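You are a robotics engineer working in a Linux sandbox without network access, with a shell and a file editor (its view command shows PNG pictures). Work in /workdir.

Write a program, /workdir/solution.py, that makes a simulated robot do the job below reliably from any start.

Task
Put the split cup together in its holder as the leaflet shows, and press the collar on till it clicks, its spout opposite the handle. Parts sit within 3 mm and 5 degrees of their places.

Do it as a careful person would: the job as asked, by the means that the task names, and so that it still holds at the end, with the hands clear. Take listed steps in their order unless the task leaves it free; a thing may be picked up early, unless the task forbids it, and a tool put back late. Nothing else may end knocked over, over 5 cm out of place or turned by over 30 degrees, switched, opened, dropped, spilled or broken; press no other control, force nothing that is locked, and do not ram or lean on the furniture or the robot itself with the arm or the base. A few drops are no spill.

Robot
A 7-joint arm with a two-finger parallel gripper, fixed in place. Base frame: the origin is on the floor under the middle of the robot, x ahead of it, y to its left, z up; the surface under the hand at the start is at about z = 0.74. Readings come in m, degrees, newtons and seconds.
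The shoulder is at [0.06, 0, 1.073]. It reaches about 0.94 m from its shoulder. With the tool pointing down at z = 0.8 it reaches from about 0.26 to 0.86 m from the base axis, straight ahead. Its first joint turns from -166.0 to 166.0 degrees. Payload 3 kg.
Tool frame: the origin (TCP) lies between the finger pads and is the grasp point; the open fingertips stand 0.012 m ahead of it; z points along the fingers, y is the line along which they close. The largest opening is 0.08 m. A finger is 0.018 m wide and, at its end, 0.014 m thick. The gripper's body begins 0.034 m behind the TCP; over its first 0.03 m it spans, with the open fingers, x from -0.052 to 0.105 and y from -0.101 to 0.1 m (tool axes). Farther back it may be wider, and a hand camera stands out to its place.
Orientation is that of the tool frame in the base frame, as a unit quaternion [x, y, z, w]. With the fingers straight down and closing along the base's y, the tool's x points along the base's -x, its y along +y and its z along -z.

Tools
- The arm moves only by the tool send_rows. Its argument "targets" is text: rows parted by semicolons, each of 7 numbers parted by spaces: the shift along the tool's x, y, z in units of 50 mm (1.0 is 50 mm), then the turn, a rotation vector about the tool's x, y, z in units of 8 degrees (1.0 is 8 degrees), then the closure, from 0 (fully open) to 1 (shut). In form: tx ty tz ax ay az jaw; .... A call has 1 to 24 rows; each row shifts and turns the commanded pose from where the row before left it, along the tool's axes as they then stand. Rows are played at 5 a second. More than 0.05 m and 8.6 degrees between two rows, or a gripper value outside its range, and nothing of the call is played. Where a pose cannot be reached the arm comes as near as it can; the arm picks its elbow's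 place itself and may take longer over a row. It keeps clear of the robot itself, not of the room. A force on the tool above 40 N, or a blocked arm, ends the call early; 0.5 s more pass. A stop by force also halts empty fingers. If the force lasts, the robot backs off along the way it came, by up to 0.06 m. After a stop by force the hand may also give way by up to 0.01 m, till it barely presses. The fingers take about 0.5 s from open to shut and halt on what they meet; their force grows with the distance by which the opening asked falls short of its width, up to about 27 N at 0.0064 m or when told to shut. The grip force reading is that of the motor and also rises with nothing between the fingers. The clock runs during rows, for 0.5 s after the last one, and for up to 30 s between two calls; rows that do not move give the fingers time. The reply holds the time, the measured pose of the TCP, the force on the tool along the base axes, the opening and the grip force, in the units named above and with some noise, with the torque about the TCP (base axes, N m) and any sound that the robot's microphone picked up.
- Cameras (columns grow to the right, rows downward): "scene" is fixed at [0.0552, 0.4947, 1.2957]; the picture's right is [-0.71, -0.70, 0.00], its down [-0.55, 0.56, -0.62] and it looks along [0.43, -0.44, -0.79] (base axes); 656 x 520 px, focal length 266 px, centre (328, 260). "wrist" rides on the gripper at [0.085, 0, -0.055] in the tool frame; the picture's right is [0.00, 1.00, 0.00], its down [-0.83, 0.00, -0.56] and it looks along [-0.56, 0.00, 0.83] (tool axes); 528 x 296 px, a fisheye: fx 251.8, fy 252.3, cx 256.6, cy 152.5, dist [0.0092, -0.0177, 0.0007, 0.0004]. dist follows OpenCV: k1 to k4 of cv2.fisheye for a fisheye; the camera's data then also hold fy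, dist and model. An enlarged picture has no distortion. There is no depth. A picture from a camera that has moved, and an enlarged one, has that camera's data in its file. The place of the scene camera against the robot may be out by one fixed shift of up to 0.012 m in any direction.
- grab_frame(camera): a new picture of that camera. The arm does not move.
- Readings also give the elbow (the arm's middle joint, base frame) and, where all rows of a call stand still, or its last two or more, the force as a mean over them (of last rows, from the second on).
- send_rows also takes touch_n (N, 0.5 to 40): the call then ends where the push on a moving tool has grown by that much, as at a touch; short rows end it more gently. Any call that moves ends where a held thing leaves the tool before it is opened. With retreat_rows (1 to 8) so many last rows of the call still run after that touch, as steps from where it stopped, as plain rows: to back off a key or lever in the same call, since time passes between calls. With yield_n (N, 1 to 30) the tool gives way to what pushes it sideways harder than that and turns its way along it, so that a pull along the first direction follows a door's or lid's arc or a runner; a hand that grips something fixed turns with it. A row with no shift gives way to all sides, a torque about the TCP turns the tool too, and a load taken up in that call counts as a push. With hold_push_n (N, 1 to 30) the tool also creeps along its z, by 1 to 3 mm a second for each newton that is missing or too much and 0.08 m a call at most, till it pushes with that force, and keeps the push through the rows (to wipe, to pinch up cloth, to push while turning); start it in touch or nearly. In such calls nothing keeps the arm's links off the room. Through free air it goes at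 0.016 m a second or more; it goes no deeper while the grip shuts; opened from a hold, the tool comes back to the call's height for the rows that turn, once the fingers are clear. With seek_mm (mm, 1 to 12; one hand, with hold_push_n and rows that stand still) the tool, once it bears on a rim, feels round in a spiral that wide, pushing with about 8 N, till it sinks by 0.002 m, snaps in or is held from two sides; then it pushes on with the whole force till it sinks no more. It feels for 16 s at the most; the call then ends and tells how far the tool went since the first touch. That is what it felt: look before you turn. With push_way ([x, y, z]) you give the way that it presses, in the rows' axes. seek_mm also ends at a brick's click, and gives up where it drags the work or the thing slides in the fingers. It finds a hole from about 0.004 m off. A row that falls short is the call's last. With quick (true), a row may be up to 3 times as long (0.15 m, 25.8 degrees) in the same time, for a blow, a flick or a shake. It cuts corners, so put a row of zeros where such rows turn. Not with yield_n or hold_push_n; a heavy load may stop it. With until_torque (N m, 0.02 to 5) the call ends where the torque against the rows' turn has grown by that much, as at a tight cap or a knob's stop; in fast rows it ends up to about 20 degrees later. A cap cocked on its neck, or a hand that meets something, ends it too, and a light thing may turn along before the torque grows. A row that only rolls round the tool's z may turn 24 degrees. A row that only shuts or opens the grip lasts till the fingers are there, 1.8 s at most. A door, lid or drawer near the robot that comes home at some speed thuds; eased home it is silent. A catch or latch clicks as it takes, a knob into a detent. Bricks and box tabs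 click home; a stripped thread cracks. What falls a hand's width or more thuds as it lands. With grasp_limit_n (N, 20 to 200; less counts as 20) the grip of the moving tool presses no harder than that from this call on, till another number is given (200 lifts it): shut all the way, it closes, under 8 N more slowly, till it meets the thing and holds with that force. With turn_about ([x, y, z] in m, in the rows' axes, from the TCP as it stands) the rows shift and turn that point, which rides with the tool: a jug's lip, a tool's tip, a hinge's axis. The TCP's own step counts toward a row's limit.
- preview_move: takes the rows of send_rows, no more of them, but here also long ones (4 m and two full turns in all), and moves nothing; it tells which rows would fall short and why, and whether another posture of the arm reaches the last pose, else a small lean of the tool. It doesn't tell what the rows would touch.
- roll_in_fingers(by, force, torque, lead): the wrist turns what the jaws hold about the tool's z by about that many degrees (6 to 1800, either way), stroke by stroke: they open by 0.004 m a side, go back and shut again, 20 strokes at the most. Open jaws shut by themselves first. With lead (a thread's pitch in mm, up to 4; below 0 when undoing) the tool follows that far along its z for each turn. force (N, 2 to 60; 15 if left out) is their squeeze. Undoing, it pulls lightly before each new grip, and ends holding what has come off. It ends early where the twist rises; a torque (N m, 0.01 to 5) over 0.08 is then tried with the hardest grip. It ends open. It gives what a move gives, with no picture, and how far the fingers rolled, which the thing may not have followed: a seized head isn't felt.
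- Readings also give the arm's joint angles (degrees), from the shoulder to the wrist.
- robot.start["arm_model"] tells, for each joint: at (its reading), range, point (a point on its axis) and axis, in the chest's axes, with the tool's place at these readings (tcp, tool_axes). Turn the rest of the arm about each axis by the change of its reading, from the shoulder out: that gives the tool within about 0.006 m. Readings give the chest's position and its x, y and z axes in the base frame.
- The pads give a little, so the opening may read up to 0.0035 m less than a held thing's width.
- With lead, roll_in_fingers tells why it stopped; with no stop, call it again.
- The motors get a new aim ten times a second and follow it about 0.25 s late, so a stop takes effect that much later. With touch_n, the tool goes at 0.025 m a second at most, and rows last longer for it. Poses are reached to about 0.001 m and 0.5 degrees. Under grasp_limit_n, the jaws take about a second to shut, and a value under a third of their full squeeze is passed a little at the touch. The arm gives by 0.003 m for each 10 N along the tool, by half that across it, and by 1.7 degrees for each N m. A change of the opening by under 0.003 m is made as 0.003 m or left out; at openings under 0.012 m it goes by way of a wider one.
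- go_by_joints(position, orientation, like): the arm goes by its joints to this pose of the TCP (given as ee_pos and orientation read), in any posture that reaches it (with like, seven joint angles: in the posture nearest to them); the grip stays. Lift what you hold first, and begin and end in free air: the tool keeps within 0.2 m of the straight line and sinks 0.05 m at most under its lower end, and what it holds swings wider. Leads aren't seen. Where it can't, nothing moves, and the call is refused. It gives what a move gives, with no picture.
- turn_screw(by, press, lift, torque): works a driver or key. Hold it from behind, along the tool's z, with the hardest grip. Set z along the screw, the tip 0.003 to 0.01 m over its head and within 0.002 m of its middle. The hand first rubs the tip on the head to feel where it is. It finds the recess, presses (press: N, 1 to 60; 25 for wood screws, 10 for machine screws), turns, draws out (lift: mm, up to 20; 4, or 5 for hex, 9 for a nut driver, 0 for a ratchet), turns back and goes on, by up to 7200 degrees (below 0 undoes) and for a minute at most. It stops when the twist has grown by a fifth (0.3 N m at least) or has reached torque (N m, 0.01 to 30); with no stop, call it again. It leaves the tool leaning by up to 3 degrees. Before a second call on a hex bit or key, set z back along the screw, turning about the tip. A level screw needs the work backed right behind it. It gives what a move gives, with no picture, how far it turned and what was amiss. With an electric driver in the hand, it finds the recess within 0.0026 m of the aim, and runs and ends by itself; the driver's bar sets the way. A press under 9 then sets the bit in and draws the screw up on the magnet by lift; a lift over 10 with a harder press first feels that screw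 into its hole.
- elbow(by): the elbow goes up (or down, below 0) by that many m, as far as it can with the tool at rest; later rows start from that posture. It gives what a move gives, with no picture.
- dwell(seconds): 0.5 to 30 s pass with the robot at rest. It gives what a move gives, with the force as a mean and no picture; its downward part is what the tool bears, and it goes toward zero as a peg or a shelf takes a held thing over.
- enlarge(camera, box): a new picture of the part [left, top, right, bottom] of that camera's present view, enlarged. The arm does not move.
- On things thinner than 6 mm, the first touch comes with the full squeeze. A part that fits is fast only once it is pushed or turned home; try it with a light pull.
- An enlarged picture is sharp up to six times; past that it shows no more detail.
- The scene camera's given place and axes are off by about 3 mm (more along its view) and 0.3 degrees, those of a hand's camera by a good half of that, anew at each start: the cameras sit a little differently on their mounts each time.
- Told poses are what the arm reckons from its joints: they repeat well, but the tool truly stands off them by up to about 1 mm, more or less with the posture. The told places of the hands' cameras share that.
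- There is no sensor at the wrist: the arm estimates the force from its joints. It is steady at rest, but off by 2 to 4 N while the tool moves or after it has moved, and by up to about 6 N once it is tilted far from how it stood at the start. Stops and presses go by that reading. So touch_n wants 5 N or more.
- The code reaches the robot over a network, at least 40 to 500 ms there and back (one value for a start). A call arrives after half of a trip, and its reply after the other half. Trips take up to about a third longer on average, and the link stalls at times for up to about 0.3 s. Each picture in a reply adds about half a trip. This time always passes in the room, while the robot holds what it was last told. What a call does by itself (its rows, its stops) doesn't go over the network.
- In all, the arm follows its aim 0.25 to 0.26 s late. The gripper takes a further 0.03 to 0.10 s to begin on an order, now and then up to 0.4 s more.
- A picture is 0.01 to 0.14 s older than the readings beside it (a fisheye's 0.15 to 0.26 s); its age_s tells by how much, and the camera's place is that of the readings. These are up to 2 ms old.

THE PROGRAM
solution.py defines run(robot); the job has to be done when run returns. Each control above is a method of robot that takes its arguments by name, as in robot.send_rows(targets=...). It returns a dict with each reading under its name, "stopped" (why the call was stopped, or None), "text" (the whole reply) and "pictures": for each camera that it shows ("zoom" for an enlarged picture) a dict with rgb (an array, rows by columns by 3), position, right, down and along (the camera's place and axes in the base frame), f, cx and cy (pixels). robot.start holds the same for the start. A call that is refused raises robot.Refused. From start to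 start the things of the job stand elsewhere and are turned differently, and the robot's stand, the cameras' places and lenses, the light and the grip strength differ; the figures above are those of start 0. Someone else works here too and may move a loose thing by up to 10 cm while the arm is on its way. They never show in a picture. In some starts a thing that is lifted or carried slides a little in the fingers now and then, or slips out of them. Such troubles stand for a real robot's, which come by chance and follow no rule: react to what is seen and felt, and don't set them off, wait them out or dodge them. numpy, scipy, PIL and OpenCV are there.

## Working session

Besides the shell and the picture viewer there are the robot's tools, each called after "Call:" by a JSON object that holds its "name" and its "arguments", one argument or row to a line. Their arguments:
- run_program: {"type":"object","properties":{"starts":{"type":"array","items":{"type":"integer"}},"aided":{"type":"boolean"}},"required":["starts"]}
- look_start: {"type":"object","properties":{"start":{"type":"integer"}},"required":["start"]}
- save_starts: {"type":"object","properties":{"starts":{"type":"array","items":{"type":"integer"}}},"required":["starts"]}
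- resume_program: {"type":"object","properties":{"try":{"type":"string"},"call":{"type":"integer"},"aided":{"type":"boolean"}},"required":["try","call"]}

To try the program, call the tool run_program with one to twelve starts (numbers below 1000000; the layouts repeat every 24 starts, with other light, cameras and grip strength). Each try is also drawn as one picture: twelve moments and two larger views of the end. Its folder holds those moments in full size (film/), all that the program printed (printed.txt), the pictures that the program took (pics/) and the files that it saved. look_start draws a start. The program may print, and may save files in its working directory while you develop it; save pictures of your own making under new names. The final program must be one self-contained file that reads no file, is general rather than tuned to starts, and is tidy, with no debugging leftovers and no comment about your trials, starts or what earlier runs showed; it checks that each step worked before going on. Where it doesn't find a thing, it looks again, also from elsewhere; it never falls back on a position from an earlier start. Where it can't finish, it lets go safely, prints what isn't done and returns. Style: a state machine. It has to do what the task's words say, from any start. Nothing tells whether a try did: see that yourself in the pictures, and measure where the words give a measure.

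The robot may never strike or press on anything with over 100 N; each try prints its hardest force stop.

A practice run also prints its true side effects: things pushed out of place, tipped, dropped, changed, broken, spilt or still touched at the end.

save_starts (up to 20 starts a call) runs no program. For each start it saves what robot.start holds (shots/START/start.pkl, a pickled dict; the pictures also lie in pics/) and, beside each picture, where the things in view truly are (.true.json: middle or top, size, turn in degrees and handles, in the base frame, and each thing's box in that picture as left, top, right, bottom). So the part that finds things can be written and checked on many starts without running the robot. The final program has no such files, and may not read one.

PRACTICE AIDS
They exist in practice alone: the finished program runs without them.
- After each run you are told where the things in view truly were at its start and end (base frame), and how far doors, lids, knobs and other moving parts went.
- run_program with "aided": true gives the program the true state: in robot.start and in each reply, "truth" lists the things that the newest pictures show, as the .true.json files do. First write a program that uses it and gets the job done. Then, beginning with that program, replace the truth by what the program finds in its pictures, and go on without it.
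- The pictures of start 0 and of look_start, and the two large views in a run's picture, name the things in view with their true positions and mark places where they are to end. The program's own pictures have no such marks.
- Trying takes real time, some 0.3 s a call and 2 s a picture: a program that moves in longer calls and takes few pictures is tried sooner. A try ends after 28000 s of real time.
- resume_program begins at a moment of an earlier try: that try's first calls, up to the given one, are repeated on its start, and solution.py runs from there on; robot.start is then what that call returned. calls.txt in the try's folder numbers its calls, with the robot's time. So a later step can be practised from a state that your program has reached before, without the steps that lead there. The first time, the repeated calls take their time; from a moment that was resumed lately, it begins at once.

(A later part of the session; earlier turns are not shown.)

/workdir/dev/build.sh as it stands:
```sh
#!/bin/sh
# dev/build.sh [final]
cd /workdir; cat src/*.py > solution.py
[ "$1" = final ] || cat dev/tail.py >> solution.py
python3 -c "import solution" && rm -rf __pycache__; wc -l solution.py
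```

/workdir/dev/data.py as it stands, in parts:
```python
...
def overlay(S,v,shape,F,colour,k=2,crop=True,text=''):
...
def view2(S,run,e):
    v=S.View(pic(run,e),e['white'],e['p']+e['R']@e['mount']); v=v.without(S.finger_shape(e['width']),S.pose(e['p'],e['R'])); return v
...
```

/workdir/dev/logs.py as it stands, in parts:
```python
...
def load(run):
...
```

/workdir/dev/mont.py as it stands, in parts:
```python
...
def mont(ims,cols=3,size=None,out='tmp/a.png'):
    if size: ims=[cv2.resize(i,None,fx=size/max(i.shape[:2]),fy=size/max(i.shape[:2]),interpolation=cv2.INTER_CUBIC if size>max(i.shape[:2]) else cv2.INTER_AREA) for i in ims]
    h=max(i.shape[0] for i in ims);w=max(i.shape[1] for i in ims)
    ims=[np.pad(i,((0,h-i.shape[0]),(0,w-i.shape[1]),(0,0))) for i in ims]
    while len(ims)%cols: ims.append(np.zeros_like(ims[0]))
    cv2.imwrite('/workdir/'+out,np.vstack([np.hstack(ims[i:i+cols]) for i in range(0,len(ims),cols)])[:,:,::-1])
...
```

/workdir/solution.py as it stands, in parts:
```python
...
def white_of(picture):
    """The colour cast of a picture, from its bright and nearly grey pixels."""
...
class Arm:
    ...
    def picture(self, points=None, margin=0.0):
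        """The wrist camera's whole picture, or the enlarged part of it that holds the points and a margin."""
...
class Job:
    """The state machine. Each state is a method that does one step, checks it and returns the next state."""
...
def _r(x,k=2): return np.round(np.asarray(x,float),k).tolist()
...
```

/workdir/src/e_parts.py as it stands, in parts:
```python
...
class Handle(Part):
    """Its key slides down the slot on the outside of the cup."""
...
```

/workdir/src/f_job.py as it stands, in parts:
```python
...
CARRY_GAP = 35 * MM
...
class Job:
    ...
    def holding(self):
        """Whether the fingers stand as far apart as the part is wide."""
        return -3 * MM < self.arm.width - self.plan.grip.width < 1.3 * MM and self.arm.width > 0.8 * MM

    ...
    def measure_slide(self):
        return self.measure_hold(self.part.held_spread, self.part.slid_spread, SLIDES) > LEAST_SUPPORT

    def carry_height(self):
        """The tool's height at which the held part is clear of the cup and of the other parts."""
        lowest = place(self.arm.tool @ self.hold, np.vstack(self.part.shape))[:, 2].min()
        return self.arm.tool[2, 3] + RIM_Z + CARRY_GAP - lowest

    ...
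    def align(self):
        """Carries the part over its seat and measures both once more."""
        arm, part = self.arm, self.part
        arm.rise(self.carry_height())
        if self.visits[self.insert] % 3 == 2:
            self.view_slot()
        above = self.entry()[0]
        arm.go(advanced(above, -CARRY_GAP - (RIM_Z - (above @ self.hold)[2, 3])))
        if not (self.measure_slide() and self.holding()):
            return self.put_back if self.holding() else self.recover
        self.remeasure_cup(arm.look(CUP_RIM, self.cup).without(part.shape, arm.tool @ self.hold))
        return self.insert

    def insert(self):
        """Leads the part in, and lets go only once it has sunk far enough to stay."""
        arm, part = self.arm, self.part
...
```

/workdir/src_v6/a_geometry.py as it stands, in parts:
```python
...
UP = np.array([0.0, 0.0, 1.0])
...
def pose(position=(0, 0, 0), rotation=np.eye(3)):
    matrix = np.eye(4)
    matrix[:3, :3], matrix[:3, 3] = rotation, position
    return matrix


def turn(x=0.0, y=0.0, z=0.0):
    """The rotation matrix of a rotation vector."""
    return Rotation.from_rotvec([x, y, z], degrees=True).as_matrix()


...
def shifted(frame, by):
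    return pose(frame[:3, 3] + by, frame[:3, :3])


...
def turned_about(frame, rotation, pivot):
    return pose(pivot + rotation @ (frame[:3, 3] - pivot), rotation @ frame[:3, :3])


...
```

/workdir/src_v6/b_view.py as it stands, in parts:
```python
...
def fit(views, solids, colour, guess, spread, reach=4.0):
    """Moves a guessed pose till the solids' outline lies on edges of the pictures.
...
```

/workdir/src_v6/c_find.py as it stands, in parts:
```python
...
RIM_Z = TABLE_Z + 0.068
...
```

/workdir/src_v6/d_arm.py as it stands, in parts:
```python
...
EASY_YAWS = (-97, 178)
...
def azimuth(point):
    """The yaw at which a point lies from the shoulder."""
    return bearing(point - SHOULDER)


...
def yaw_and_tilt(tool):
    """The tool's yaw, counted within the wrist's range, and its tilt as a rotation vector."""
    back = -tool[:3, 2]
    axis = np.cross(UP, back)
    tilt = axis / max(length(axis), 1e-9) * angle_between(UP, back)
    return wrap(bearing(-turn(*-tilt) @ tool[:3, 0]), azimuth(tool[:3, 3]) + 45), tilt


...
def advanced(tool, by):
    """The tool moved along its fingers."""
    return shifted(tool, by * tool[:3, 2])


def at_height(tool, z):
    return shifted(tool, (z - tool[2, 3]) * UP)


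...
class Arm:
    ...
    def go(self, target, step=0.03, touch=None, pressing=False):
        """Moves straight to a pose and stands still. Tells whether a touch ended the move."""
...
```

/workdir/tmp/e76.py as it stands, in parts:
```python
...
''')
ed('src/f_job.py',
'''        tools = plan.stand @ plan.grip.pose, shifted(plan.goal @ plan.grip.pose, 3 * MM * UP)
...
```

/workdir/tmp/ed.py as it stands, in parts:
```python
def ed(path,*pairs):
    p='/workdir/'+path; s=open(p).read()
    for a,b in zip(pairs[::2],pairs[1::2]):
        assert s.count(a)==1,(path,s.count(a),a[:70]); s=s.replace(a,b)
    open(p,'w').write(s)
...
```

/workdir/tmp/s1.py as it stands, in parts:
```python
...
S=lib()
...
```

```bash
cd /workdir && cut -c1-130 runs/070_start346/out.txt | sed -E 's/ Q \[.*//' | head -90
```

```text
gauge long divider #1 t0
   cup [254.8, 736.4] 0.0 mount [-0.6, 0.3, -1.3]
inspect long divider #8 t257
   cup [254.6, 736.5] 0.1 mount [-0.6, 0.3, -1.3]
find handle #10 t258
search handle #10 t258
   sight t180 n90 [456.0, 600.0, 756.0] 140.0 0.95
size_up handle #18 t276
   plan [-0.0, -3.0, 14.0] w 0.0455 tilt 22.0 goal [338.0, 568.0, 763.0]
salvage handle #19 t276
set_down handle #25 t298
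   STOP stopped in row 7: the held thing left the tool; the commanded pose is now the measured one [0.3451, 0.5816, 0.8587] [1.1, 
recover handle #28 t307
inspect handle #29 t308
   cup [254.6, 736.6] 0.26 mount [-0.6, 0.3, -1.3]
find handle #31 t312
search handle #31 t312
   sight t90 n178 [373.0, 619.0, 748.0] -39.0 0.96
size_up handle #39 t330
   plan [-0.0, -8.0, 25.0] w 0.0455 tilt 23.0 goal [342.0, 579.0, 742.0]
salvage handle #40 t330
   touch [0.3, -0.3, -4.7] [1.2, 1.6, 0.9]
set_down handle #46 t352
search handle #53 t367
   sight t0 n90 [341.0, 579.0, 756.0] -60.0 0.96
approach handle #63 t388
   sight t0 n90 [342.0, 579.0, 757.0] -60.0 0.99
   grip [1.0, 0.0, 20.0] 180.0 lean 0.0
grasp handle #65 t393
pinch handle #67 t399
   hold [-0.3, -0.0, 1.0, -0.0, -0.1, -0.0] w 0.0133 sup 0.87 ov 25.0
lift handle #69 t401
   hold [0.3, -0.2, -19.3, -0.2, -1.7, -0.1] w 0.013 sup 0.92 ov 4.7
put_back handle #72 t404
find handle #79 t416
search handle #79 t416
   sight t0 n90 [341.0, 578.0, 756.0] -60.0 0.95
approach handle #88 t432
   sight t0 n90 [342.0, 578.0, 757.0] -60.0 0.98
   grip [1.0, 0.0, 20.0] 180.0 lean 0.0
grasp handle #90 t437
pinch handle #92 t443
   hold [-0.8, -0.0, -0.6, -0.0, 0.1, -0.0] w 0.0133 sup 0.94 ov 23.4
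lift handle #94 t445
   STOP stopped in row 4: the held thing left the tool; the commanded pose is now the measured one [0.3431, 0.5767, 0.8635] [1.0, 
recover handle #96 t448
inspect handle #97 t449
   cup [254.6, 736.4] 0.1 mount [-0.6, 0.3, -1.3]
find handle #99 t452
search handle #99 t452
   sight t89 n1 [451.0, 607.0, 748.0] -58.0 0.93
size_up handle #107 t469
   plan [0.0, 8.0, 25.0] w 0.0455 tilt 22.0 goal [342.0, 579.0, 742.0]
salvage handle #108 t469
   touch [-0.5, 0.3, -3.5] [-0.1, -0.3, 0.3]
set_down handle #114 t494
search handle #122 t513
   sight t0 n90 [342.0, 579.0, 756.0] 120.0 0.95
approach handle #132 t534
   sight t0 n90 [342.0, 579.0, 757.0] 120.0 0.98
   grip [1.0, 0.0, 20.0] -0.0 lean 0.0
grasp handle #134 t538
pinch handle #136 t545
   hold [-0.4, -0.0, -0.7, -0.0, 0.2, 0.0] w 0.0133 sup 0.58 ov 23.3
lift handle #138 t546
   hold [-0.3, 0.1, -1.0, -0.1, 0.3, 0.1] w 0.0133 sup 0.88 ov 23.0
align handle #141 t549
   hold [-0.2, -0.1, -1.2, -0.1, 0.3, 0.1] w 0.0133 sup 0.59 ov 22.8
insert handle #144 t554
   mouth [-0.4, 0.2, 2.4]  [0.2, -0.1, -0.1]
   mouth [0.7, -0.3, 2.6]  [0.1, -0.0, -0.1]
   mouth [0.0, 0.3, 2.3]  [0.2, -0.1, -0.1]
   mouth [0.3, 0.7, -32.2]  [0.3, 0.1, -0.0]
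inspect handle #154 t569
   cup [254.3, 736.4] -0.24 mount [-0.6, 0.3, -1.3]
find collar #158 t577
   sight t0 n90 [439.0, 713.0, 751.0] -180.0 0.87
approach collar #160 t581
   sight t0 n90 [439.0, 713.0, 752.0] -180.0 0.94
   grip [-36.0, 42.0, 25.0] -140.0 lean 0.0
grasp collar #162 t585
pinch collar #164 t592
   hold [-0.2, -0.1, 0.5, 0.4, -0.4, 0.0] w 0.0034 sup 0.9 ov 11.5
lift collar #166 t593
   hold [-0.2, 0.2, 0.6, 0.2, -0.2, 0.4] w 0.0034 sup 0.93 ov 11.7
align collar #169 t596
   hold [-0.6, 0.2, 1.1, 0.2, 0.1, 0.4] w 0.0034 sup 0.9 ov 12.3
insert collar #173 t604
   mouth [-0.3, 0.9, 3.4]  [-0.1, 0.1, 0.1]
   mouth [0.1, 0.3, 2.0]  [0.3, 0.0, 0.1]
```

Call:
{"name": "resume_program", "arguments": {
  "try": "065_start346",
  "call": 199
}}

```text
start 346: the program ran to its end; ended at 641 s after 149 calls; force stops 0; side effects: none; picture: runs/071_start346/film.png
truly, at the start (base frame, m): short divider middle [0.092, 0.677, 0.775], turned 3.0 degrees; medium divider middle [0.096, 0.581, 0.775], turned 3.0 degrees; long divider middle [0.09, 0.708, 0.775], turned 3.0 degrees; medium divider middle [0.093, 0.645, 0.775], turned 3.0 degrees; short divider middle [0.095, 0.613, 0.775], turned 3.0 degrees; slide-in handle middle [0.405, 0.606, 0.756], turned -99.0 degrees; spout collar middle [0.437, 0.707, 0.752], turned 180.0 degrees
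truly, at the end (base frame, m): short divider middle [0.255, 0.703, 0.779], turned 180.0 degrees; medium divider middle [0.256, 0.754, 0.779], turned -180.0 degrees; long divider middle [0.255, 0.737, 0.779], turned 180.0 degrees; medium divider middle [0.256, 0.72, 0.779], turned 180.0 degrees; short divider middle [0.256, 0.771, 0.779], turned 180.0 degrees; slide-in handle middle [0.332, 0.737, 0.782], turned 0.0 degrees; spout collar middle [0.251, 0.737, 0.812], turned 0.0 degrees; split cup body middle [0.26, 0.737, 0.777], turned 0.0 degrees; split cup leaflet middle [0.226, 0.955, 0.873], turned 12.0 degrees; slotted block middle [0.093, 0.645, 0.751], turned 3.0 degrees
Done: the dividers and the handle are in their seats, and the collar has clicked. END t641 calls 149
```

Call:
{"name": "resume_program", "arguments": {
  "try": "065_start346",
  "call": 373
}}

```text
start 346: the program ran to its end; ended at 1186 s after 228 calls; force stops 0; side effects: none; picture: runs/072_start346/film.png
truly, at the start (base frame, m): short divider middle [0.092, 0.677, 0.775], turned 3.0 degrees; medium divider middle [0.096, 0.581, 0.775], turned 3.0 degrees; long divider middle [0.09, 0.708, 0.775], turned 3.0 degrees; medium divider middle [0.093, 0.645, 0.775], turned 3.0 degrees; short divider middle [0.095, 0.613, 0.775], turned 3.0 degrees; slide-in handle middle [0.405, 0.606, 0.756], turned -99.0 degrees; spout collar middle [0.437, 0.707, 0.752], turned 180.0 degrees
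truly, at the end (base frame, m): short divider middle [0.255, 0.703, 0.779], turned -180.0 degrees; medium divider middle [0.255, 0.754, 0.779], turned -180.0 degrees; long divider middle [0.255, 0.737, 0.779], turned -180.0 degrees; medium divider middle [0.255, 0.72, 0.779], turned -180.0 degrees; short divider middle [0.255, 0.771, 0.779], turned -180.0 degrees; slide-in handle middle [0.332, 0.738, 0.782], turned 0.0 degrees; spout collar middle [0.251, 0.737, 0.812], turned 0.0 degrees; split cup body middle [0.259, 0.737, 0.777], turned 0.0 degrees; split cup leaflet middle [0.226, 0.955, 0.873], turned 12.0 degrees; slotted block middle [0.093, 0.645, 0.751], turned 3.0 degrees
Done: the dividers and the handle are in their seats, and the collar has clicked. END t1186 calls 228
```

```bash
cd /workdir && for r in 071 072; do echo == $r; cut -c1-130 runs/${r}_start346/out.txt | sed -E 's/ Q \[.*//' | grep -v "cup \|mouth\|^find\|^grasp\|^pinch" | head -50; done
```

```text
== 071
gauge long divider #1 t0
inspect long divider #8 t360
search handle #10 t362
   sight t179 n90 [344.0, 581.0, 756.0] -129.0 0.93
size_up handle #18 t379
   plan [-0.0, -3.0, 14.0] w 0.0455 tilt 22.0 goal [338.0, 568.0, 763.0]
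salvage handle #19 t379
   touch [1.0, -0.3, -1.3] [0.0, 0.2, 0.2]
set_down handle #25 t398
search handle #32 t415
   sight t90 n178 [343.0, 577.0, 747.0] -29.0 0.95
size_up handle #42 t436
   plan [18.0, -9.0, 16.0] w 0.0317 tilt 2.0 goal [331.0, 588.0, 748.0]
salvage handle #43 t436
set_down handle #49 t456
search handle #56 t470
   sight t91 n178 [345.0, 582.0, 747.0] -120.0 0.95
size_up handle #65 t486
   plan [-0.0, -8.0, 25.0] w 0.0455 tilt 24.0 goal [342.0, 579.0, 742.0]
salvage handle #66 t486
   touch [0.0, 0.5, -4.7] [-0.8, 1.5, 0.7]
set_down handle #72 t508
search handle #79 t523
   sight t0 n90 [343.0, 578.0, 756.0] -60.0 0.95
approach handle #89 t544
   sight t0 n90 [343.0, 578.0, 756.0] -60.0 0.99
   grip [1.0, 0.0, 20.0] 180.0 lean 0.0
   hold [0.1, -0.0, 0.9, -0.0, 0.1, -0.0] w 0.0133 sup 0.87 ov 24.9
lift handle #95 t556
   hold [0.1, -0.4, 0.9, -0.5, 0.1, -0.4] w 0.0133 sup 0.91 ov 24.9
align handle #98 t560
   hold [0.1, -0.3, 0.9, -0.6, 0.1, -0.3] w 0.0133 sup 0.92 ov 24.9
insert handle #101 t563
inspect handle #107 t574
   sight t0 n90 [436.0, 707.0, 751.0] 179.0 0.89
approach collar #112 t581
   sight t0 n90 [436.0, 707.0, 752.0] 180.0 0.94
   grip [-36.0, 42.0, 25.0] -140.0 lean 0.0
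   hold [-0.4, -0.3, 0.5, 0.2, -0.3, 0.0] w 0.0034 sup 0.94 ov 11.5
lift collar #118 t593
   hold [-0.1, 0.3, 0.5, 0.1, -0.1, 0.2] w 0.0034 sup 0.94 ov 11.5
align collar #121 t596
   hold [-0.3, 0.4, 0.9, 0.2, 0.2, 0.4] w 0.0034 sup 0.93 ov 12.1
insert collar #125 t604
inspect collar #135 t618
press collar #138 t621
   touch [-0.0, 0.4, -9.9] [0.7, -0.3, -0.4]
   HEARD snap [-2.5, -6.5, 18.7]
inspect collar #146 t635
finish  #148 t639
== 072
gauge long divider #1 t0
inspect long divider #8 t751
search handle #10 t753
   sight t90 n1 [380.0, 574.0, 747.0] -96.0 0.86
size_up handle #18 t770
   plan [0.0, 8.0, 25.0] w 0.0455 tilt 22.0 goal [342.0, 579.0, 742.0]
salvage handle #19 t770
   touch [0.8, -0.3, -4.4] [1.4, 0.5, 0.9]
set_down handle #26 t796
search handle #34 t817
   sight t0 n90 [341.0, 578.0, 755.0] 120.0 0.95
approach handle #44 t838
   sight t0 n90 [342.0, 577.0, 756.0] 120.0 0.99
   grip [1.0, 0.0, 20.0] -0.0 lean 0.0
   hold [0.7, -0.0, 0.4, -0.0, -0.1, -0.0] w 0.0133 sup 0.76 ov 24.4
lift handle #50 t851
   hold [0.7, 0.1, 0.5, 0.0, -0.1, -0.0] w 0.0133 sup 0.78 ov 24.5
align handle #53 t854
   hold [0.7, 0.1, 0.5, 0.0, -0.1, -0.0] w 0.0133 sup 0.45 ov 24.5
put_back handle #55 t859
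search handle #61 t874
   sight t0 n90 [342.0, 577.0, 755.0] 120.0 0.95
approach handle #70 t890
   sight t0 n90 [342.0, 577.0, 756.0] 120.0 0.99
   grip [1.0, 0.0, 20.0] -0.0 lean 0.0
   hold [0.6, -0.0, 0.7, -0.0, -0.1, -0.0] w 0.0133 sup 0.74 ov 24.7
lift handle #76 t903
   hold [0.6, -0.2, 0.8, -0.1, -0.0, 0.1] w 0.0133 sup 0.78 ov 24.8
align handle #79 t906
   hold [0.6, -0.2, 0.8, -0.1, -0.0, 0.1] w 0.0133 sup 0.45 ov 24.8
put_back handle #81 t911
search handle #87 t925
   sight t0 n90 [341.0, 577.0, 755.0] 120.0 0.96
approach handle #96 t941
   sight t0 n90 [341.0, 577.0, 757.0] 120.0 0.99
   grip [1.0, 0.0, 20.0] -0.0 lean 0.0
   hold [-0.7, 0.0, 0.7, 0.0, 0.3, 0.0] w 0.0133 sup 0.75 ov 24.7
lift handle #102 t954
   hold [-0.7, -0.0, 0.8, 0.2, 0.3, -0.0] w 0.0133 sup 0.79 ov 24.7
align handle #105 t957
   hold [-0.7, -0.0, 0.8, 0.2, 0.3, -0.0] w 0.0133 sup 0.42 ov 24.7
put_back handle #107 t962
search handle #113 t976
   sight t0 n90 [341.0, 576.0, 755.0] 120.0 0.94
approach handle #122 t992
   sight t0 n90 [342.0, 576.0, 757.0] 120.0 0.99
   grip [1.0, 0.0, 20.0] -0.0 lean 0.0
   hold [-0.4, -0.0, 1.4, -0.0, 0.0, -0.0] w 0.0133 sup 0.74 ov 25.4
lift handle #128 t1005
   hold [-0.4, -0.2, 1.3, -0.1, -0.0, 0.1] w 0.0133 sup 0.79 ov 25.3
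```

```bash
cd /workdir && cut -c1-130 runs/072_start346/out.txt | sed -E 's/ Q \[.*//' | grep -v "cup \|^find\|^grasp\|^pinch" | sed -n 50,100p; cat > tmp/s18.py <<'P'
import sys; sys.path.insert(0,'tmp')
from s1 import *
run='runs/072_start346'; ims=[]
for e in load(run):
    if e['tag'] in('align handle','lift handle') and e['hold'] is not None:
        v=view2(S,run,e); T=S.pose(e['p'],e['R']); H=S.Handle()
        f,s=S.fit([v],H.held_shape,H.colour,T@e['hold'],H.held_spread,2.5)
        ims.append(overlay(S,v,H.shape,f,H.colour,1,False,'%d %s %.2f'%(e['n'],e['tag'],s)))
mont(ims[:8],4,480)
P
python3 tmp/s18.py
```

```text
   hold [-0.4, -0.2, 1.3, -0.1, -0.0, 0.1] w 0.0133 sup 0.79 ov 25.3
align handle #131 t1008
   hold [-0.4, -0.2, 1.3, -0.1, -0.0, 0.1] w 0.0133 sup 0.4 ov 25.3
put_back handle #133 t1013
search handle #139 t1028
   sight t0 n90 [341.0, 576.0, 756.0] 120.0 0.93
approach handle #148 t1044
   sight t0 n90 [341.0, 576.0, 756.0] 120.0 0.99
   grip [1.0, 0.0, 20.0] -0.0 lean 0.0
   hold [-0.3, -0.0, 0.2, -0.0, -0.0, 0.0] w 0.0133 sup 0.75 ov 24.2
lift handle #154 t1057
   hold [-0.3, -0.4, 0.2, -0.6, -0.0, 0.2] w 0.0133 sup 0.81 ov 24.2
align handle #157 t1060
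   HEARD thud [-1.2, -0.3, -0.9]
   STOP stopped in row 8: the held thing left the tool; the commanded pose is now the measured one [0.3377, 0.6395, 0.8632] [-1.2,
recover handle #158 t1062
inspect handle #159 t1063
search handle #161 t1067
   sight t0 n90 [337.0, 623.0, 756.0] 84.0 0.94
approach handle #169 t1085
   sight t0 n90 [337.0, 623.0, 757.0] 84.0 0.98
   grip [1.0, 0.0, 36.0] -0.0 lean 0.0
   hold [0.1, 0.0, 0.7, 0.0, 0.1, -0.0] w 0.0131 sup 1.0 ov 8.7
lift handle #175 t1098
   hold [0.2, 0.0, 0.6, 0.2, 0.3, -0.1] w 0.0131 sup 0.96 ov 8.6
align handle #178 t1102
   hold [0.1, -0.2, 0.3, 0.2, 0.3, 0.1] w 0.0131 sup 0.78 ov 8.3
insert handle #181 t1105
   mouth [0.6, -0.1, 3.0]  [-0.2, 0.1, -0.1]
   mouth [-0.2, -0.2, 1.7]  [0.2, -0.1, -0.1]
   mouth [0.5, 0.3, -32.3]  [0.3, -0.1, -0.1]
inspect handle #189 t1119
   sight t0 n90 [436.0, 706.0, 752.0] 179.0 0.9
approach collar #195 t1131
   sight t0 n90 [437.0, 708.0, 752.0] 179.0 0.94
   grip [-36.0, 42.0, 25.0] -140.0 lean 0.0
   hold [-0.1, -0.1, -0.0, 0.2, -0.2, 0.0] w 0.0034 sup 0.92 ov 11.0
lift collar #201 t1142
   hold [-0.3, 0.5, 0.0, 0.1, 0.0, -0.0] w 0.0034 sup 0.94 ov 11.1
align collar #204 t1146
   hold [-0.4, 0.5, 0.6, 0.0, 0.3, 0.3] w 0.0034 sup 0.91 ov 11.8
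insert collar #208 t1153
   mouth [-0.1, -0.3, 2.7]  [-0.1, -0.1, -0.1]
   mouth [0.3, 0.5, -5.6]  [-0.2, -0.1, -0.1]
inspect collar #214 t1163
press collar #217 t1166
   touch [0.0, -0.3, -10.0] [-0.4, 1.0, 0.6]
   HEARD snap [-2.1, -6.6, 20.1]
inspect collar #225 t1180
finish  #227 t1184
Done: the dividers and the handle are in their seats, and the collar has clicked.
```

View /workdir/tmp/a.png

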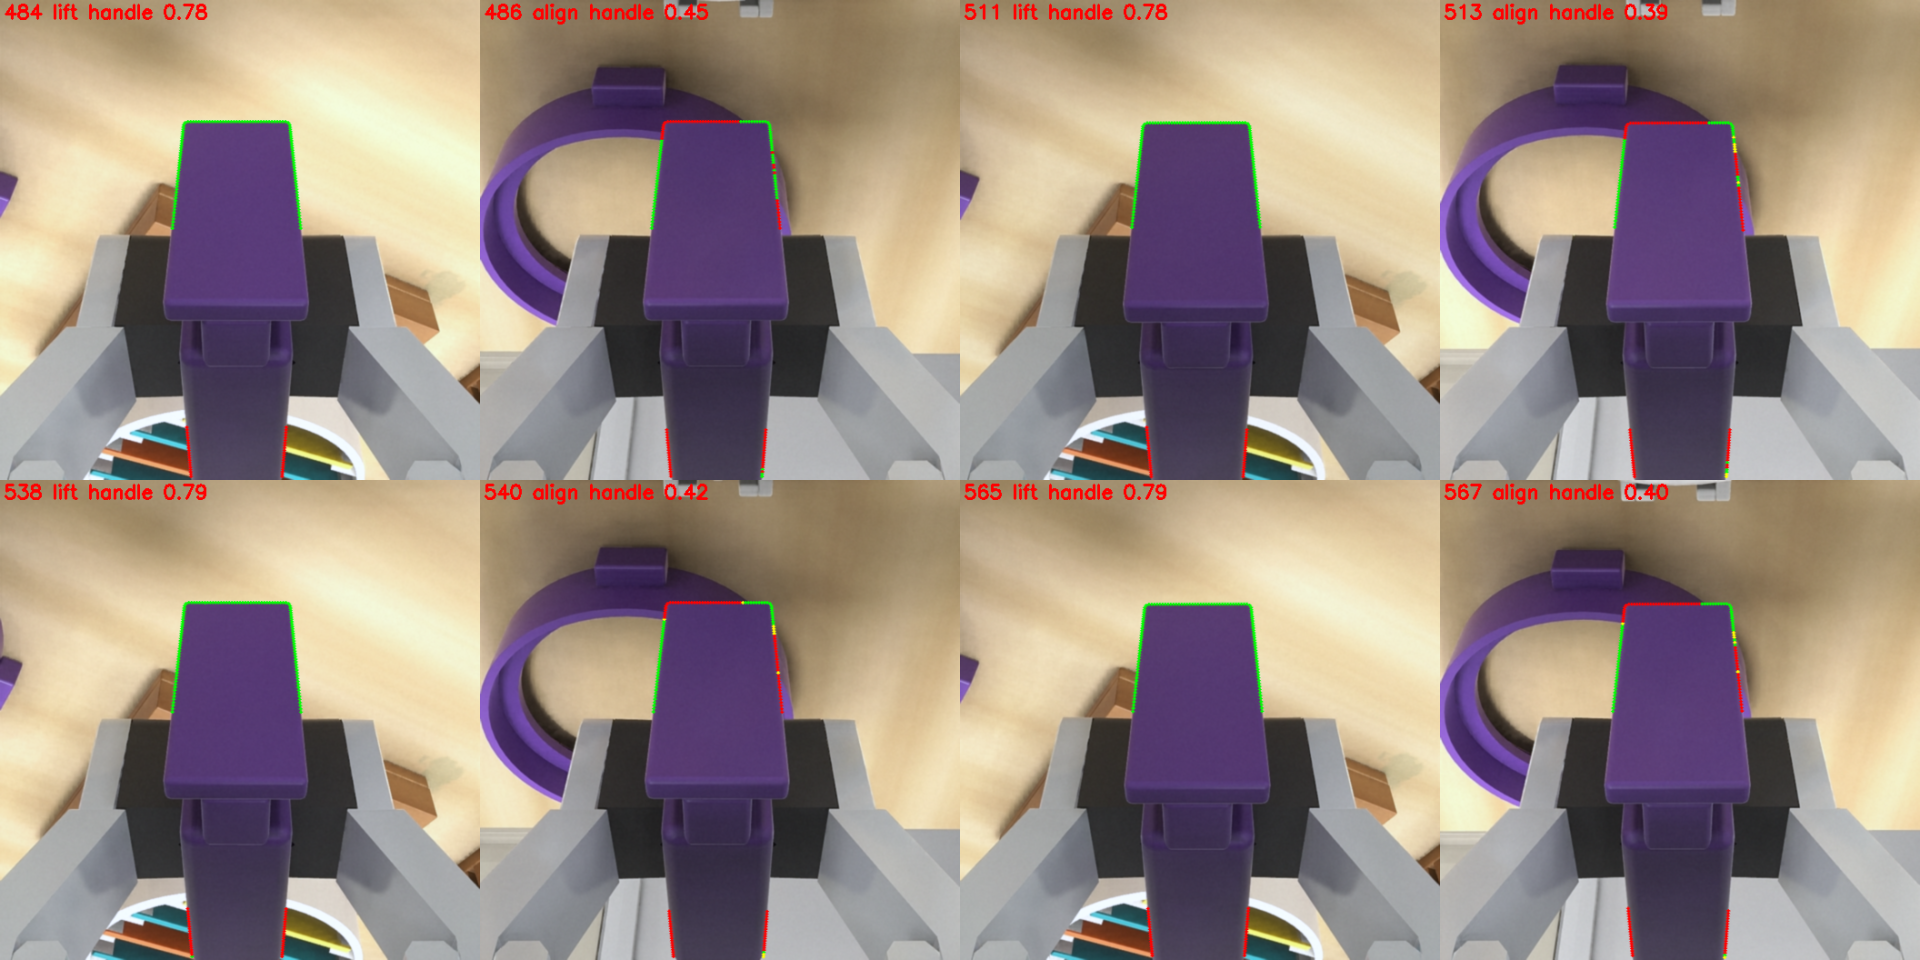

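```bash
cd /workdir/tmp && python3 - <<'P'
from ed import ed
ed('src/f_job.py','''        arm.go(advanced(above, -CARRY_GAP - (RIM_Z - (above @ self.hold)[2, 3])))
        if not (self.measure_slide() and self.holding()):
            return self.put_back if self.holding() else self.recover
''','''        arm.go(advanced(above, -CARRY_GAP - (RIM_Z - (above @ self.hold)[2, 3])))
        shows = self.measure_slide() or (self.holding() and self.measure_elsewhere())
        if not self.holding():
            return self.recover
        if not shows:
            self.failed_grips.append(self.plan.take)
            return self.put_back
''','''    def carry_height(self):
''','''    def measure_elsewhere(self):
        """Measures the held part a quarter turn round the cup, where nothing of its own colour may lie behind it."""
        here, middle = self.arm.aim, self.cup[:3, 3]
        quarter = np.copysign(90, azimuth(middle) + np.mean(EASY_YAWS) - yaw_and_tilt(here)[0])
        self.arm.go(shifted(turned_about(here, turn(z=quarter), middle), 0.02 * UP))
        shows = self.measure_slide()
        self.arm.go(at_height(here, max(here[2, 3], self.carry_height())))
        return shows

    def carry_height(self):
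''')
P
cd .. && grep -n "align" -B1 -A1 runs/072_start346/out.txt | head -12; sed -n 415,430p runs/072_start346/calls.txt
```

```text
22-   hold [0.7, 0.1, 0.5, 0.0, -0.1, -0.0] w 0.0133 sup 0.78 ov 24.5
23:align handle #53 t854
24-   hold [0.7, 0.1, 0.5, 0.0, -0.1, -0.0] w 0.0133 sup 0.45 ov 24.5
--
36-   hold [0.6, -0.2, 0.8, -0.1, -0.0, 0.1] w 0.0133 sup 0.78 ov 24.8
37:align handle #79 t906
38-   hold [0.6, -0.2, 0.8, -0.1, -0.0, 0.1] w 0.0133 sup 0.45 ov 24.8
--
50-   hold [-0.7, -0.0, 0.8, 0.2, 0.3, -0.0] w 0.0133 sup 0.79 ov 24.7
51:align handle #105 t957
52-   hold [-0.7, -0.0, 0.8, 0.2, 0.3, -0.0] w 0.0133 sup 0.42 ov 24.7
--
415 833.5 s enlarge
416 837.9 s send_rows
417 838.1 s enlarge
418 842.9 s send_rows
419 843.0 s enlarge
420 845.1 s send_rows
421 849.6 s send_rows
422 850.8 s send_rows
423 850.9 s enlarge
424 852.6 s send_rows
425 854.1 s send_rows
426 854.2 s enlarge
427 858.9 s send_rows
428 859.0 s enlarge
429 863.6 s send_rows
430 867.3 s send_rows
```

```bash
cd /workdir && dev/build.sh && cat >> solution.py <<'P'
def _ready(self):
    self.cup=pose((.2547,.7368,RIM_Z)); self.todo[5].astray=True
    self.arm.white=white_of(self.arm.picture())
    return self.gauge
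Job.get_ready=_ready
_me=Job.measure_elsewhere
def _me2(self):
    s=_ST.get('sup'); r=_me(self); print('   ELSEWHERE',_r(s),'->',_r(_ST['sup']),r); return r
Job.measure_elsewhere=_me2
P
```

```text
1713 solution.py
```

Call:
{"name": "resume_program", "arguments": {
  "try": "072_start346",
  "call": 417
}}

```text
start 346: the program ran to its end; ended at 838 s after 0 calls; force stops 0; side effects: none; picture: runs/073_start346/film.png
truly, at the start (base frame, m): short divider middle [0.092, 0.677, 0.775], turned 3.0 degrees; medium divider middle [0.096, 0.581, 0.775], turned 3.0 degrees; long divider middle [0.09, 0.708, 0.775], turned 3.0 degrees; medium divider middle [0.093, 0.645, 0.775], turned 3.0 degrees; short divider middle [0.095, 0.613, 0.775], turned 3.0 degrees; slide-in handle middle [0.405, 0.606, 0.756], turned -99.0 degrees; spout collar middle [0.437, 0.707, 0.752], turned 180.0 degrees
truly, at the end (base frame, m): short divider middle [0.255, 0.703, 0.779], turned -180.0 degrees; medium divider middle [0.255, 0.753, 0.779], turned -180.0 degrees; long divider middle [0.255, 0.736, 0.779], turned -180.0 degrees; medium divider middle [0.255, 0.719, 0.779], turned -180.0 degrees; short divider middle [0.255, 0.77, 0.779], turned -180.0 degrees; slide-in handle middle [0.341, 0.578, 0.756], turned 120.0 degrees; spout collar middle [0.437, 0.707, 0.752], turned 180.0 degrees; split cup body middle [0.259, 0.736, 0.777], turned 0.0 degrees; slotted block middle [0.093, 0.645, 0.751], turned 3.0 degrees; split cup leaflet middle [0.226, 0.955, 0.873], turned 12.0 degrees
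                          ~~~~~~~~~~~~~~~~~~~~~~~^^^^^^^^^ KeyError: 'wrist'
```

```bash
cd /workdir && cut -c1-130 runs/073_start346/out.txt | sed -E 's/ Q \[.*//' | grep -v "cup \|^find\|^grasp\|^pinch" | head -50; dev/build.sh && cat > dev/elsewhere.py <<'P'
# practice harness: the first look of each align fails
_ms=Job.measure_slide; _E=set()
def _ms2(self):
    k=(len(self.done),self.visits[self.align])
    if _ST['state'].startswith('align') and k not in _E: _E.add(k); return False
    return _ms(self)
Job.measure_slide=_ms2
_me=Job.measure_elsewhere
def _me2(self):
    r=_me(self); print('   ELSEWHERE',_r(_ST['sup']),r); return r
Job.measure_elsewhere=_me2
P
cat dev/elsewhere.py >> solution.py
```

```text
Traceback (most recent call last):
  File "solution.py", line 1711, in run
    _ST['job']=j=Job(_Robot(robot)); j.run(); print('END t%.0f calls %d'%(_ST['t'],_ST['n']))
                 ~~~^^^^^^^^^^^^^^^
  File "solution.py", line 1082, in __init__
    self.arm = Arm(robot)
               ~~~^^^^^^^
  File "solution.py", line 597, in __init__
    self.white = white_of(robot.start["pictures"]["wrist"])
                          ~~~~~~~~~~~~~~~~~~~~~~~^^^^^^^^^
KeyError: 'wrist'
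1713 solution.py
```

Call:
{"name": "run_program", "arguments": {
  "starts": [1,4,8,10,15,21]
}}

```text
start 1: the program ran to its end; ended at 430 s after 235 calls; force stops 0; side effects: none; picture: runs/074_start1/film.png
truly, at the start (base frame, m): short divider middle [0.018, 0.774, 0.775], turned -9.0 degrees; medium divider middle [0.003, 0.679, 0.775], turned -9.0 degrees; long divider middle [0.023, 0.805, 0.775], turned -9.0 degrees; medium divider middle [0.013, 0.742, 0.775], turned -9.0 degrees; short divider middle [0.008, 0.711, 0.775], turned -9.0 degrees; slide-in handle middle [0.329, 0.603, 0.756], turned 172.0 degrees; spout collar middle [0.383, 0.771, 0.752], turned -176.0 degrees; pouring strainer middle [-0.195, 0.627, 0.757], turned 0.0 degrees
truly, at the end (base frame, m): short divider middle [0.206, 0.754, 0.779], turned 1.0 degrees; medium divider middle [0.206, 0.805, 0.779], turned 1.0 degrees; long divider middle [0.206, 0.787, 0.779], turned 1.0 degrees; medium divider middle [0.206, 0.77, 0.779], turned 1.0 degrees; short divider middle [0.204, 0.821, 0.779], turned 1.0 degrees; slide-in handle middle [0.282, 0.789, 0.782], turned 1.0 degrees; spout collar middle [0.201, 0.787, 0.812], turned 1.0 degrees; split cup body middle [0.21, 0.787, 0.777], turned 1.0 degrees; split cup leaflet middle [0.215, 1.03, 0.873], turned 15.0 degrees; slotted block middle [0.013, 0.743, 0.751], turned -9.0 degrees
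Done: the dividers and the handle are in their seats, and the collar has clicked. END t429 calls 235

start 4: the program ran to its end; ended at 393 s after 222 calls; force stops 0; side effects: none; picture: runs/074_start4/film.png
truly, at the start (base frame, m): short divider middle [0.024, 0.758, 0.775], turned 1.0 degrees; medium divider middle [0.026, 0.662, 0.775], turned 1.0 degrees; long divider middle [0.024, 0.79, 0.775], turned 1.0 degrees; medium divider middle [0.025, 0.726, 0.775], turned 1.0 degrees; short divider middle [0.025, 0.694, 0.775], turned 1.0 degrees; slide-in handle middle [0.106, 0.517, 0.756], turned -70.0 degrees; spout collar middle [0.226, 0.536, 0.752], turned -2.0 degrees; pouring strainer middle [-0.195, 0.527, 0.757], turned 0.0 degrees; slotted block middle [0.025, 0.726, 0.751], turned 1.0 degrees; drip tray middle [-0.195, 0.702, 0.747], turned 0.0 degrees; split cup body middle [0.209, 0.687, 0.777], turned 0.0 degrees
truly, at the end (base frame, m): short divider middle [0.204, 0.721, 0.779], turned -179.0 degrees; medium divider middle [0.204, 0.705, 0.779], turned -179.0 degrees; long divider middle [0.205, 0.687, 0.779], turned 1.0 degrees; medium divider middle [0.205, 0.67, 0.779], turned -179.0 degrees; short divider middle [0.205, 0.654, 0.779], turned -179.0 degrees; slide-in handle middle [0.282, 0.689, 0.782], turned 1.0 degrees; spout collar middle [0.201, 0.687, 0.812], turned 1.0 degrees; split cup body middle [0.209, 0.687, 0.777], turned 1.0 degrees; slotted block middle [0.025, 0.727, 0.751], turned 2.0 degrees; split cup leaflet middle [0.19, 0.961, 0.873], turned 8.0 degrees
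Done: the dividers and the handle are in their seats, and the collar has clicked. END t393 calls 222

start 8: the program ran to its end; ended at 352 s after 222 calls; force stops 0; side effects: none; picture: runs/074_start8/film.png
truly, at the start (base frame, m): short divider middle [-0.009, 0.803, 0.775], turned -4.0 degrees; medium divider middle [-0.017, 0.707, 0.775], turned -4.0 degrees; long divider middle [-0.007, 0.835, 0.775], turned -4.0 degrees; medium divider middle [-0.012, 0.771, 0.775], turned -4.0 degrees; short divider middle [-0.014, 0.739, 0.775], turned -4.0 degrees; slide-in handle middle [0.35, 0.597, 0.756], turned -129.0 degrees; spout collar middle [0.34, 0.723, 0.752], turned -3.0 degrees
truly, at the end (base frame, m): short divider middle [0.156, 0.771, 0.779], turned -1.0 degrees; medium divider middle [0.155, 0.755, 0.779], turned -1.0 degrees; long divider middle [0.155, 0.737, 0.779], turned 179.0 degrees; medium divider middle [0.155, 0.72, 0.779], turned -1.0 degrees; short divider middle [0.154, 0.703, 0.779], turned -1.0 degrees; slide-in handle middle [0.232, 0.736, 0.782], turned -1.0 degrees; spout collar middle [0.151, 0.737, 0.812], turned -1.0 degrees; split cup body middle [0.159, 0.737, 0.777], turned -1.0 degrees; slotted block middle [-0.01, 0.779, 0.751], turned -4.0 degrees; split cup leaflet middle [0.13, 1.007, 0.873], turned 1.0 degrees
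Done: the dividers and the handle are in their seats, and the collar has clicked. END t352 calls 222

start 10: the program ran to its end; ended at 834 s after 397 calls; force stops 0; side effects: none; picture: runs/074_start10/film.png
truly, at the start (base frame, m): short divider middle [0.092, 0.677, 0.775], turned 3.0 degrees; medium divider middle [0.096, 0.581, 0.775], turned 3.0 degrees; long divider middle [0.09, 0.708, 0.775], turned 3.0 degrees; medium divider middle [0.093, 0.645, 0.775], turned 3.0 degrees; short divider middle [0.095, 0.613, 0.775], turned 3.0 degrees; slide-in handle middle [0.405, 0.606, 0.756], turned -99.0 degrees; spout collar middle [0.437, 0.707, 0.752], turned 180.0 degrees; slotted block middle [0.093, 0.645, 0.751], turned 3.0 degrees; pouring strainer middle [-0.145, 0.577, 0.757], turned 0.0 degrees; split cup body middle [0.259, 0.737, 0.777], turned 0.0 degrees
truly, at the end (base frame, m): short divider middle [0.382, 0.678, 0.741], turned 96.0 degrees; medium divider middle [0.256, 0.754, 0.779], turned -179.0 degrees; long divider middle [0.255, 0.738, 0.779], turned -179.0 degrees; medium divider middle [0.256, 0.721, 0.779], turned -179.0 degrees; short divider middle [0.256, 0.771, 0.779], turned -179.0 degrees; slide-in handle middle [0.394, 0.602, 0.756], turned -27.0 degrees; spout collar middle [0.405, 0.771, 0.752], turned 163.0 degrees; split cup body middle [0.26, 0.737, 0.777], turned 1.0 degrees; slotted block middle [0.09, 0.644, 0.751], turned 4.0 degrees; split cup leaflet middle [0.226, 0.955, 0.873], turned 12.0 degrees
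Not done: short divider, handle, collar END t834 calls 397

start 15: the program ran to its end; ended at 350 s after 216 calls; force stops 0; side effects: none; picture: runs/074_start15/film.png
truly, at the start (base frame, m): short divider middle [0.532, 0.595, 0.775], turned -8.0 degrees; medium divider middle [0.52, 0.5, 0.775], turned -8.0 degrees; long divider middle [0.536, 0.627, 0.775], turned -8.0 degrees; medium divider middle [0.528, 0.564, 0.775], turned -8.0 degrees; short divider middle [0.524, 0.532, 0.775], turned -8.0 degrees; slide-in handle middle [0.705, 0.483, 0.756], turned 159.0 degrees; spout collar middle [0.682, 0.2, 0.752], turned -39.0 degrees; split cup body middle [0.634, 0.408, 0.777], turned -45.0 degrees
truly, at the end (base frame, m): short divider middle [0.655, 0.436, 0.779], turned 135.0 degrees; medium divider middle [0.643, 0.424, 0.779], turned 135.0 degrees; long divider middle [0.631, 0.412, 0.779], turned 135.0 degrees; medium divider middle [0.619, 0.4, 0.779], turned 135.0 degrees; short divider middle [0.608, 0.387, 0.779], turned 136.0 degrees; slide-in handle middle [0.686, 0.358, 0.782], turned -45.0 degrees; spout collar middle [0.628, 0.415, 0.812], turned -45.0 degrees; split cup body middle [0.634, 0.409, 0.777], turned -45.0 degrees; slotted block middle [0.528, 0.563, 0.751], turned -7.0 degrees; split cup leaflet middle [0.828, 0.57, 0.873], turned -42.0 degrees
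Done: the dividers and the handle are in their seats, and the collar has clicked. END t350 calls 216

start 21: the program ran to its end; ended at 472 s after 233 calls; force stops 0; side effects: none; picture: runs/074_start21/film.png
truly, at the start (base frame, m): short divider middle [0.403, 0.579, 0.775], turned -43.0 degrees; medium divider middle [0.337, 0.51, 0.775], turned -43.0 degrees; long divider middle [0.425, 0.603, 0.775], turned -43.0 degrees; medium divider middle [0.381, 0.556, 0.775], turned -43.0 degrees; short divider middle [0.359, 0.533, 0.775], turned -43.0 degrees; slide-in handle middle [0.375, 0.36, 0.756], turned -123.0 degrees; spout collar middle [0.66, 0.295, 0.752], turned -150.0 degrees; pouring strainer middle [0.093, 0.581, 0.757], turned -45.0 degrees
truly, at the end (base frame, m): short divider middle [0.514, 0.435, 0.779], turned -45.0 degrees; medium divider middle [0.502, 0.424, 0.779], turned -45.0 degrees; long divider middle [0.489, 0.411, 0.779], turned -45.0 degrees; medium divider middle [0.478, 0.4, 0.779], turned -45.0 degrees; short divider middle [0.466, 0.387, 0.779], turned -45.0 degrees; slide-in handle middle [0.544, 0.357, 0.782], turned -45.0 degrees; spout collar middle [0.487, 0.414, 0.812], turned -44.0 degrees; split cup body middle [0.493, 0.409, 0.777], turned -45.0 degrees; slotted block middle [0.382, 0.556, 0.751], turned -44.0 degrees; split cup leaflet middle [0.675, 0.604, 0.873], turned -53.0 degrees
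Done: the dividers and the handle are in their seats, and the collar has clicked. END t472 calls 233
```

```bash
cd /workdir && grep -h ELSEWHERE runs/074_*/out.txt | awk '{printf "%s ",$2} END{print ""}'; cut -c1-150 runs/074_start10/out.txt | sed -E 's/ Q \[.*//' | grep -v "cup \|^find\|^grasp\|^pinch" | sed -n '60,200p'
```

```text
0.69 0.84 0.68 0.88 0.84 0.86 0.87 0.84 0.85 0.92 0.87 0.87 0.94 0.82 0.9 0.9 0.94 0.91 0.67 0.81 0.79 0.85 0.86 0.89 0.83 0.76 0.96 0.91 0.9 0.89 0.88 0.89 0.64 0.89 0.81 0.89 0.87 0.81 0.92 
insert short divider #117 t210
   mouth [-0.4, -0.1, 1.8]  [0.3, 0.2, 0.2]
   mouth [-0.0, 0.1, -26.0]  [0.3, 0.2, 0.2]
inspect short divider #123 t221
   sight t2 n92 [91.0, 675.0, 783.0] 3.0 0.86
approach short divider #128 t229
   sight t0 n90 [90.0, 677.0, 775.0] 3.0 0.83
   grip [0.0, 0.0, 40.0] 180.0 lean 0.0
   hold [-1.2, 0.0, 0.6, -0.0, -0.2, 0.0] w 0.0026 sup 0.67 ov 30.6
lift short divider #134 t240
   hold [-1.2, -0.0, 0.8, -0.0, -0.2, 0.0] w 0.0026 sup 0.86 ov 30.8
align short divider #137 t243
   STOP stopped in row 17: the held thing left the tool; the commanded pose is now the measured one [0.1985, 0.6943, 0.8818] [-3.2, -1.8, 0.5]
recover short divider #138 t248
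inspect short divider #139 t249
search short divider #141 t252
   sight t81 n9 [159.0, 700.0, 744.0] 93.0 0.78
size_up short divider #149 t268
   plan [-20.0, 10.0, 29.0] w 0.058 tilt 9.0 goal [268.0, 726.0, 810.0]
drag short divider #150 t268
   touch [0.9, 0.8, -3.4] [-1.4, 0.6, 3.4]
search short divider #156 t290
   sight t91 n179 [174.0, 594.0, 740.0] -79.0 0.9
size_up short divider #165 t306
   plan [-20.0, 10.0, 29.0] w 0.058 tilt 1.0 goal [268.0, 726.0, 810.0]
salvage short divider #166 t306
   touch [-0.8, 0.1, -26.5] [-0.9, -0.4, 3.1]
back_off short divider #170 t322
search short divider #173 t326
   sight t90 n1 [174.0, 594.0, 740.0] 101.0 0.92
size_up short divider #182 t341
   plan [0.0, 10.0, 29.0] w 0.058 tilt 1.0 goal [268.0, 726.0, 810.0]
drag short divider #183 t341
   touch [-0.2, -0.2, -3.2] [-1.5, 0.2, 1.9]
search short divider #188 t361
   sight t92 n178 [282.0, 579.0, 740.0] -78.0 0.9
size_up short divider #197 t376
   plan [0.0, 10.0, 29.0] w 0.058 tilt 2.0 goal [268.0, 726.0, 810.0]
salvage short divider #198 t376
   touch [0.5, -0.4, -7.5] [1.1, 0.4, 1.2]
back_off short divider #203 t394
search short divider #206 t398
   sight t91 n178 [263.0, 577.0, 740.0] -78.0 0.93
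size_up short divider #215 t414
   plan [0.0, 10.0, 29.0] w 0.058 tilt 2.0 goal [268.0, 726.0, 810.0]
drag short divider #216 t414
   touch [0.0, -0.5, -3.3] [0.0, 0.7, 1.9]
   OFF [-0.2, -0.5, 3.1, 0.0, 0.2, 0.1] [32.8, 38.7, 35.6, 105.2, -30.9, 46.0, 4.5]
search short divider #221 t433
   sight t92 n2 [323.0, 580.0, 740.0] 101.0 0.92
size_up short divider #230 t449
   plan [0.0, 10.0, 29.0] w 0.058 tilt 2.0 goal [268.0, 726.0, 810.0]
salvage short divider #231 t449
   touch [-0.6, 0.1, -7.5] [0.1, 1.0, 3.3]
back_off short divider #236 t466
search short divider #239 t470
   sight t92 n178 [291.0, 574.0, 740.0] -78.0 0.91
size_up short divider #248 t486
   plan [0.0, 10.0, 29.0] w 0.058 tilt 2.0 goal [268.0, 726.0, 810.0]
drag short divider #249 t486
   touch [-0.1, -0.4, -3.3] [-0.3, -0.4, 2.8]
search short divider #255 t508
   sight t93 n177 [368.0, 576.0, 740.0] -78.0 0.89
size_up short divider #264 t525
   plan [-20.0, 10.0, 29.0] w 0.058 tilt 3.0 goal [268.0, 726.0, 810.0]
drag short divider #265 t525
   touch [-0.1, -0.0, -3.3] [-0.5, -0.1, 0.7]
   OFF [0.9, -1.7, 2.7, 0.2, 0.1, 0.0] [30.6, 36.5, 30.3, 106.1, -25.1, 44.3, 34.5]
search short divider #270 t545
   sight t93 n3 [388.0, 544.0, 740.0] 102.0 0.9
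size_up short divider #279 t561
   plan [0.0, 10.0, 29.0] w 0.058 tilt 3.0 goal [268.0, 726.0, 810.0]
drag short divider #280 t561
   touch [-0.4, -0.5, -3.1] [-0.1, -0.5, 1.8]
search short divider #285 t580
   sight t93 n177 [466.0, 558.0, 741.0] -78.0 0.91
size_up short divider #294 t597
   plan [0.0, 10.0, 29.0] w 0.058 tilt 3.0 goal [268.0, 726.0, 810.0]
drag short divider #295 t597
   OFF [-0.6, -0.7, 3.8, 0.2, 0.1, 0.1] [36.8, 50.0, 21.5, 78.7, -20.0, 55.0, 62.8]
search short divider #300 t617
   sight t92 n2 [499.0, 580.0, 740.0] 102.0 0.89
size_up short divider #309 t635
   plan [20.0, 10.0, 29.0] w 0.058 tilt 2.0 goal [268.0, 726.0, 810.0]
drag short divider #310 t635
   OFF [-0.8, 0.8, 2.9, -0.1, 0.1, -0.2] [35.0, 62.3, 35.5, 61.9, -34.1, 65.4, -30.7]
search short divider #315 t652
   sight t92 n2 [490.0, 638.0, 740.0] 103.0 0.87
size_up short divider #324 t669
   plan [0.0, 10.0, 29.0] w 0.058 tilt 2.0 goal [268.0, 726.0, 810.0]
drag short divider #325 t669
   touch [-0.1, 0.6, -3.3] [0.2, 1.3, 2.6]
   OFF [-1.3, 0.7, 3.2, -0.2, 0.1, -0.1] [34.1, 62.0, 39.4, 65.2, -38.4, 65.1, -46.4]
search short divider #330 t686
   sight t93 n177 [456.0, 657.0, 740.0] -77.0 0.88
size_up short divider #339 t703
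   plan [0.0, 10.0, 29.0] w 0.058 tilt 3.0 goal [268.0, 726.0, 810.0]
drag short divider #340 t703
   OFF [0.9, 1.2, 4.0, -0.2, 0.1, 0.0] [38.0, 57.0, 34.8, 72.1, -33.2, 60.7, -3.9]
search short divider #345 t722
   sight t92 n2 [420.0, 664.0, 740.0] 104.0 0.86
size_up short divider #354 t738
   plan [0.0, 10.0, 29.0] w 0.058 tilt 2.0 goal [268.0, 726.0, 810.0]
salvage short divider #355 t738
   touch [-0.5, -1.5, -7.4] [-1.1, 0.6, 4.3]
back_off short divider #360 t756
search short divider #363 t761
   sight t92 n178 [407.0, 661.0, 740.0] -77.0 0.89
size_up short divider #372 t777
   plan [-20.0, 10.0, 29.0] w 0.058 tilt 2.0 goal [268.0, 726.0, 810.0]
drag short divider #373 t777
   touch [-0.8, -0.0, -3.2] [-0.6, 0.3, 1.8]
   OFF [-0.3, 1.5, 3.7, 0.1, -0.1, 0.0] [35.7, 57.3, 41.1, 76.0, -39.5, 61.0, -37.3]
search short divider #378 t794
   sight t92 n178 [372.0, 675.0, 740.0] -78.0 0.92
size_up short divider #387 t811
   plan [-20.0, 10.0, 29.0] w 0.058 tilt 2.0 goal [268.0, 726.0, 810.0]
salvage short divider #388 t811
   touch [-0.5, 0.6, -7.2] [0.0, -1.1, 1.7]
back_off short divider #393 t828
give_up short divider #396 t832
Not done: short divider, handle, collar
END t834 calls 397
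```

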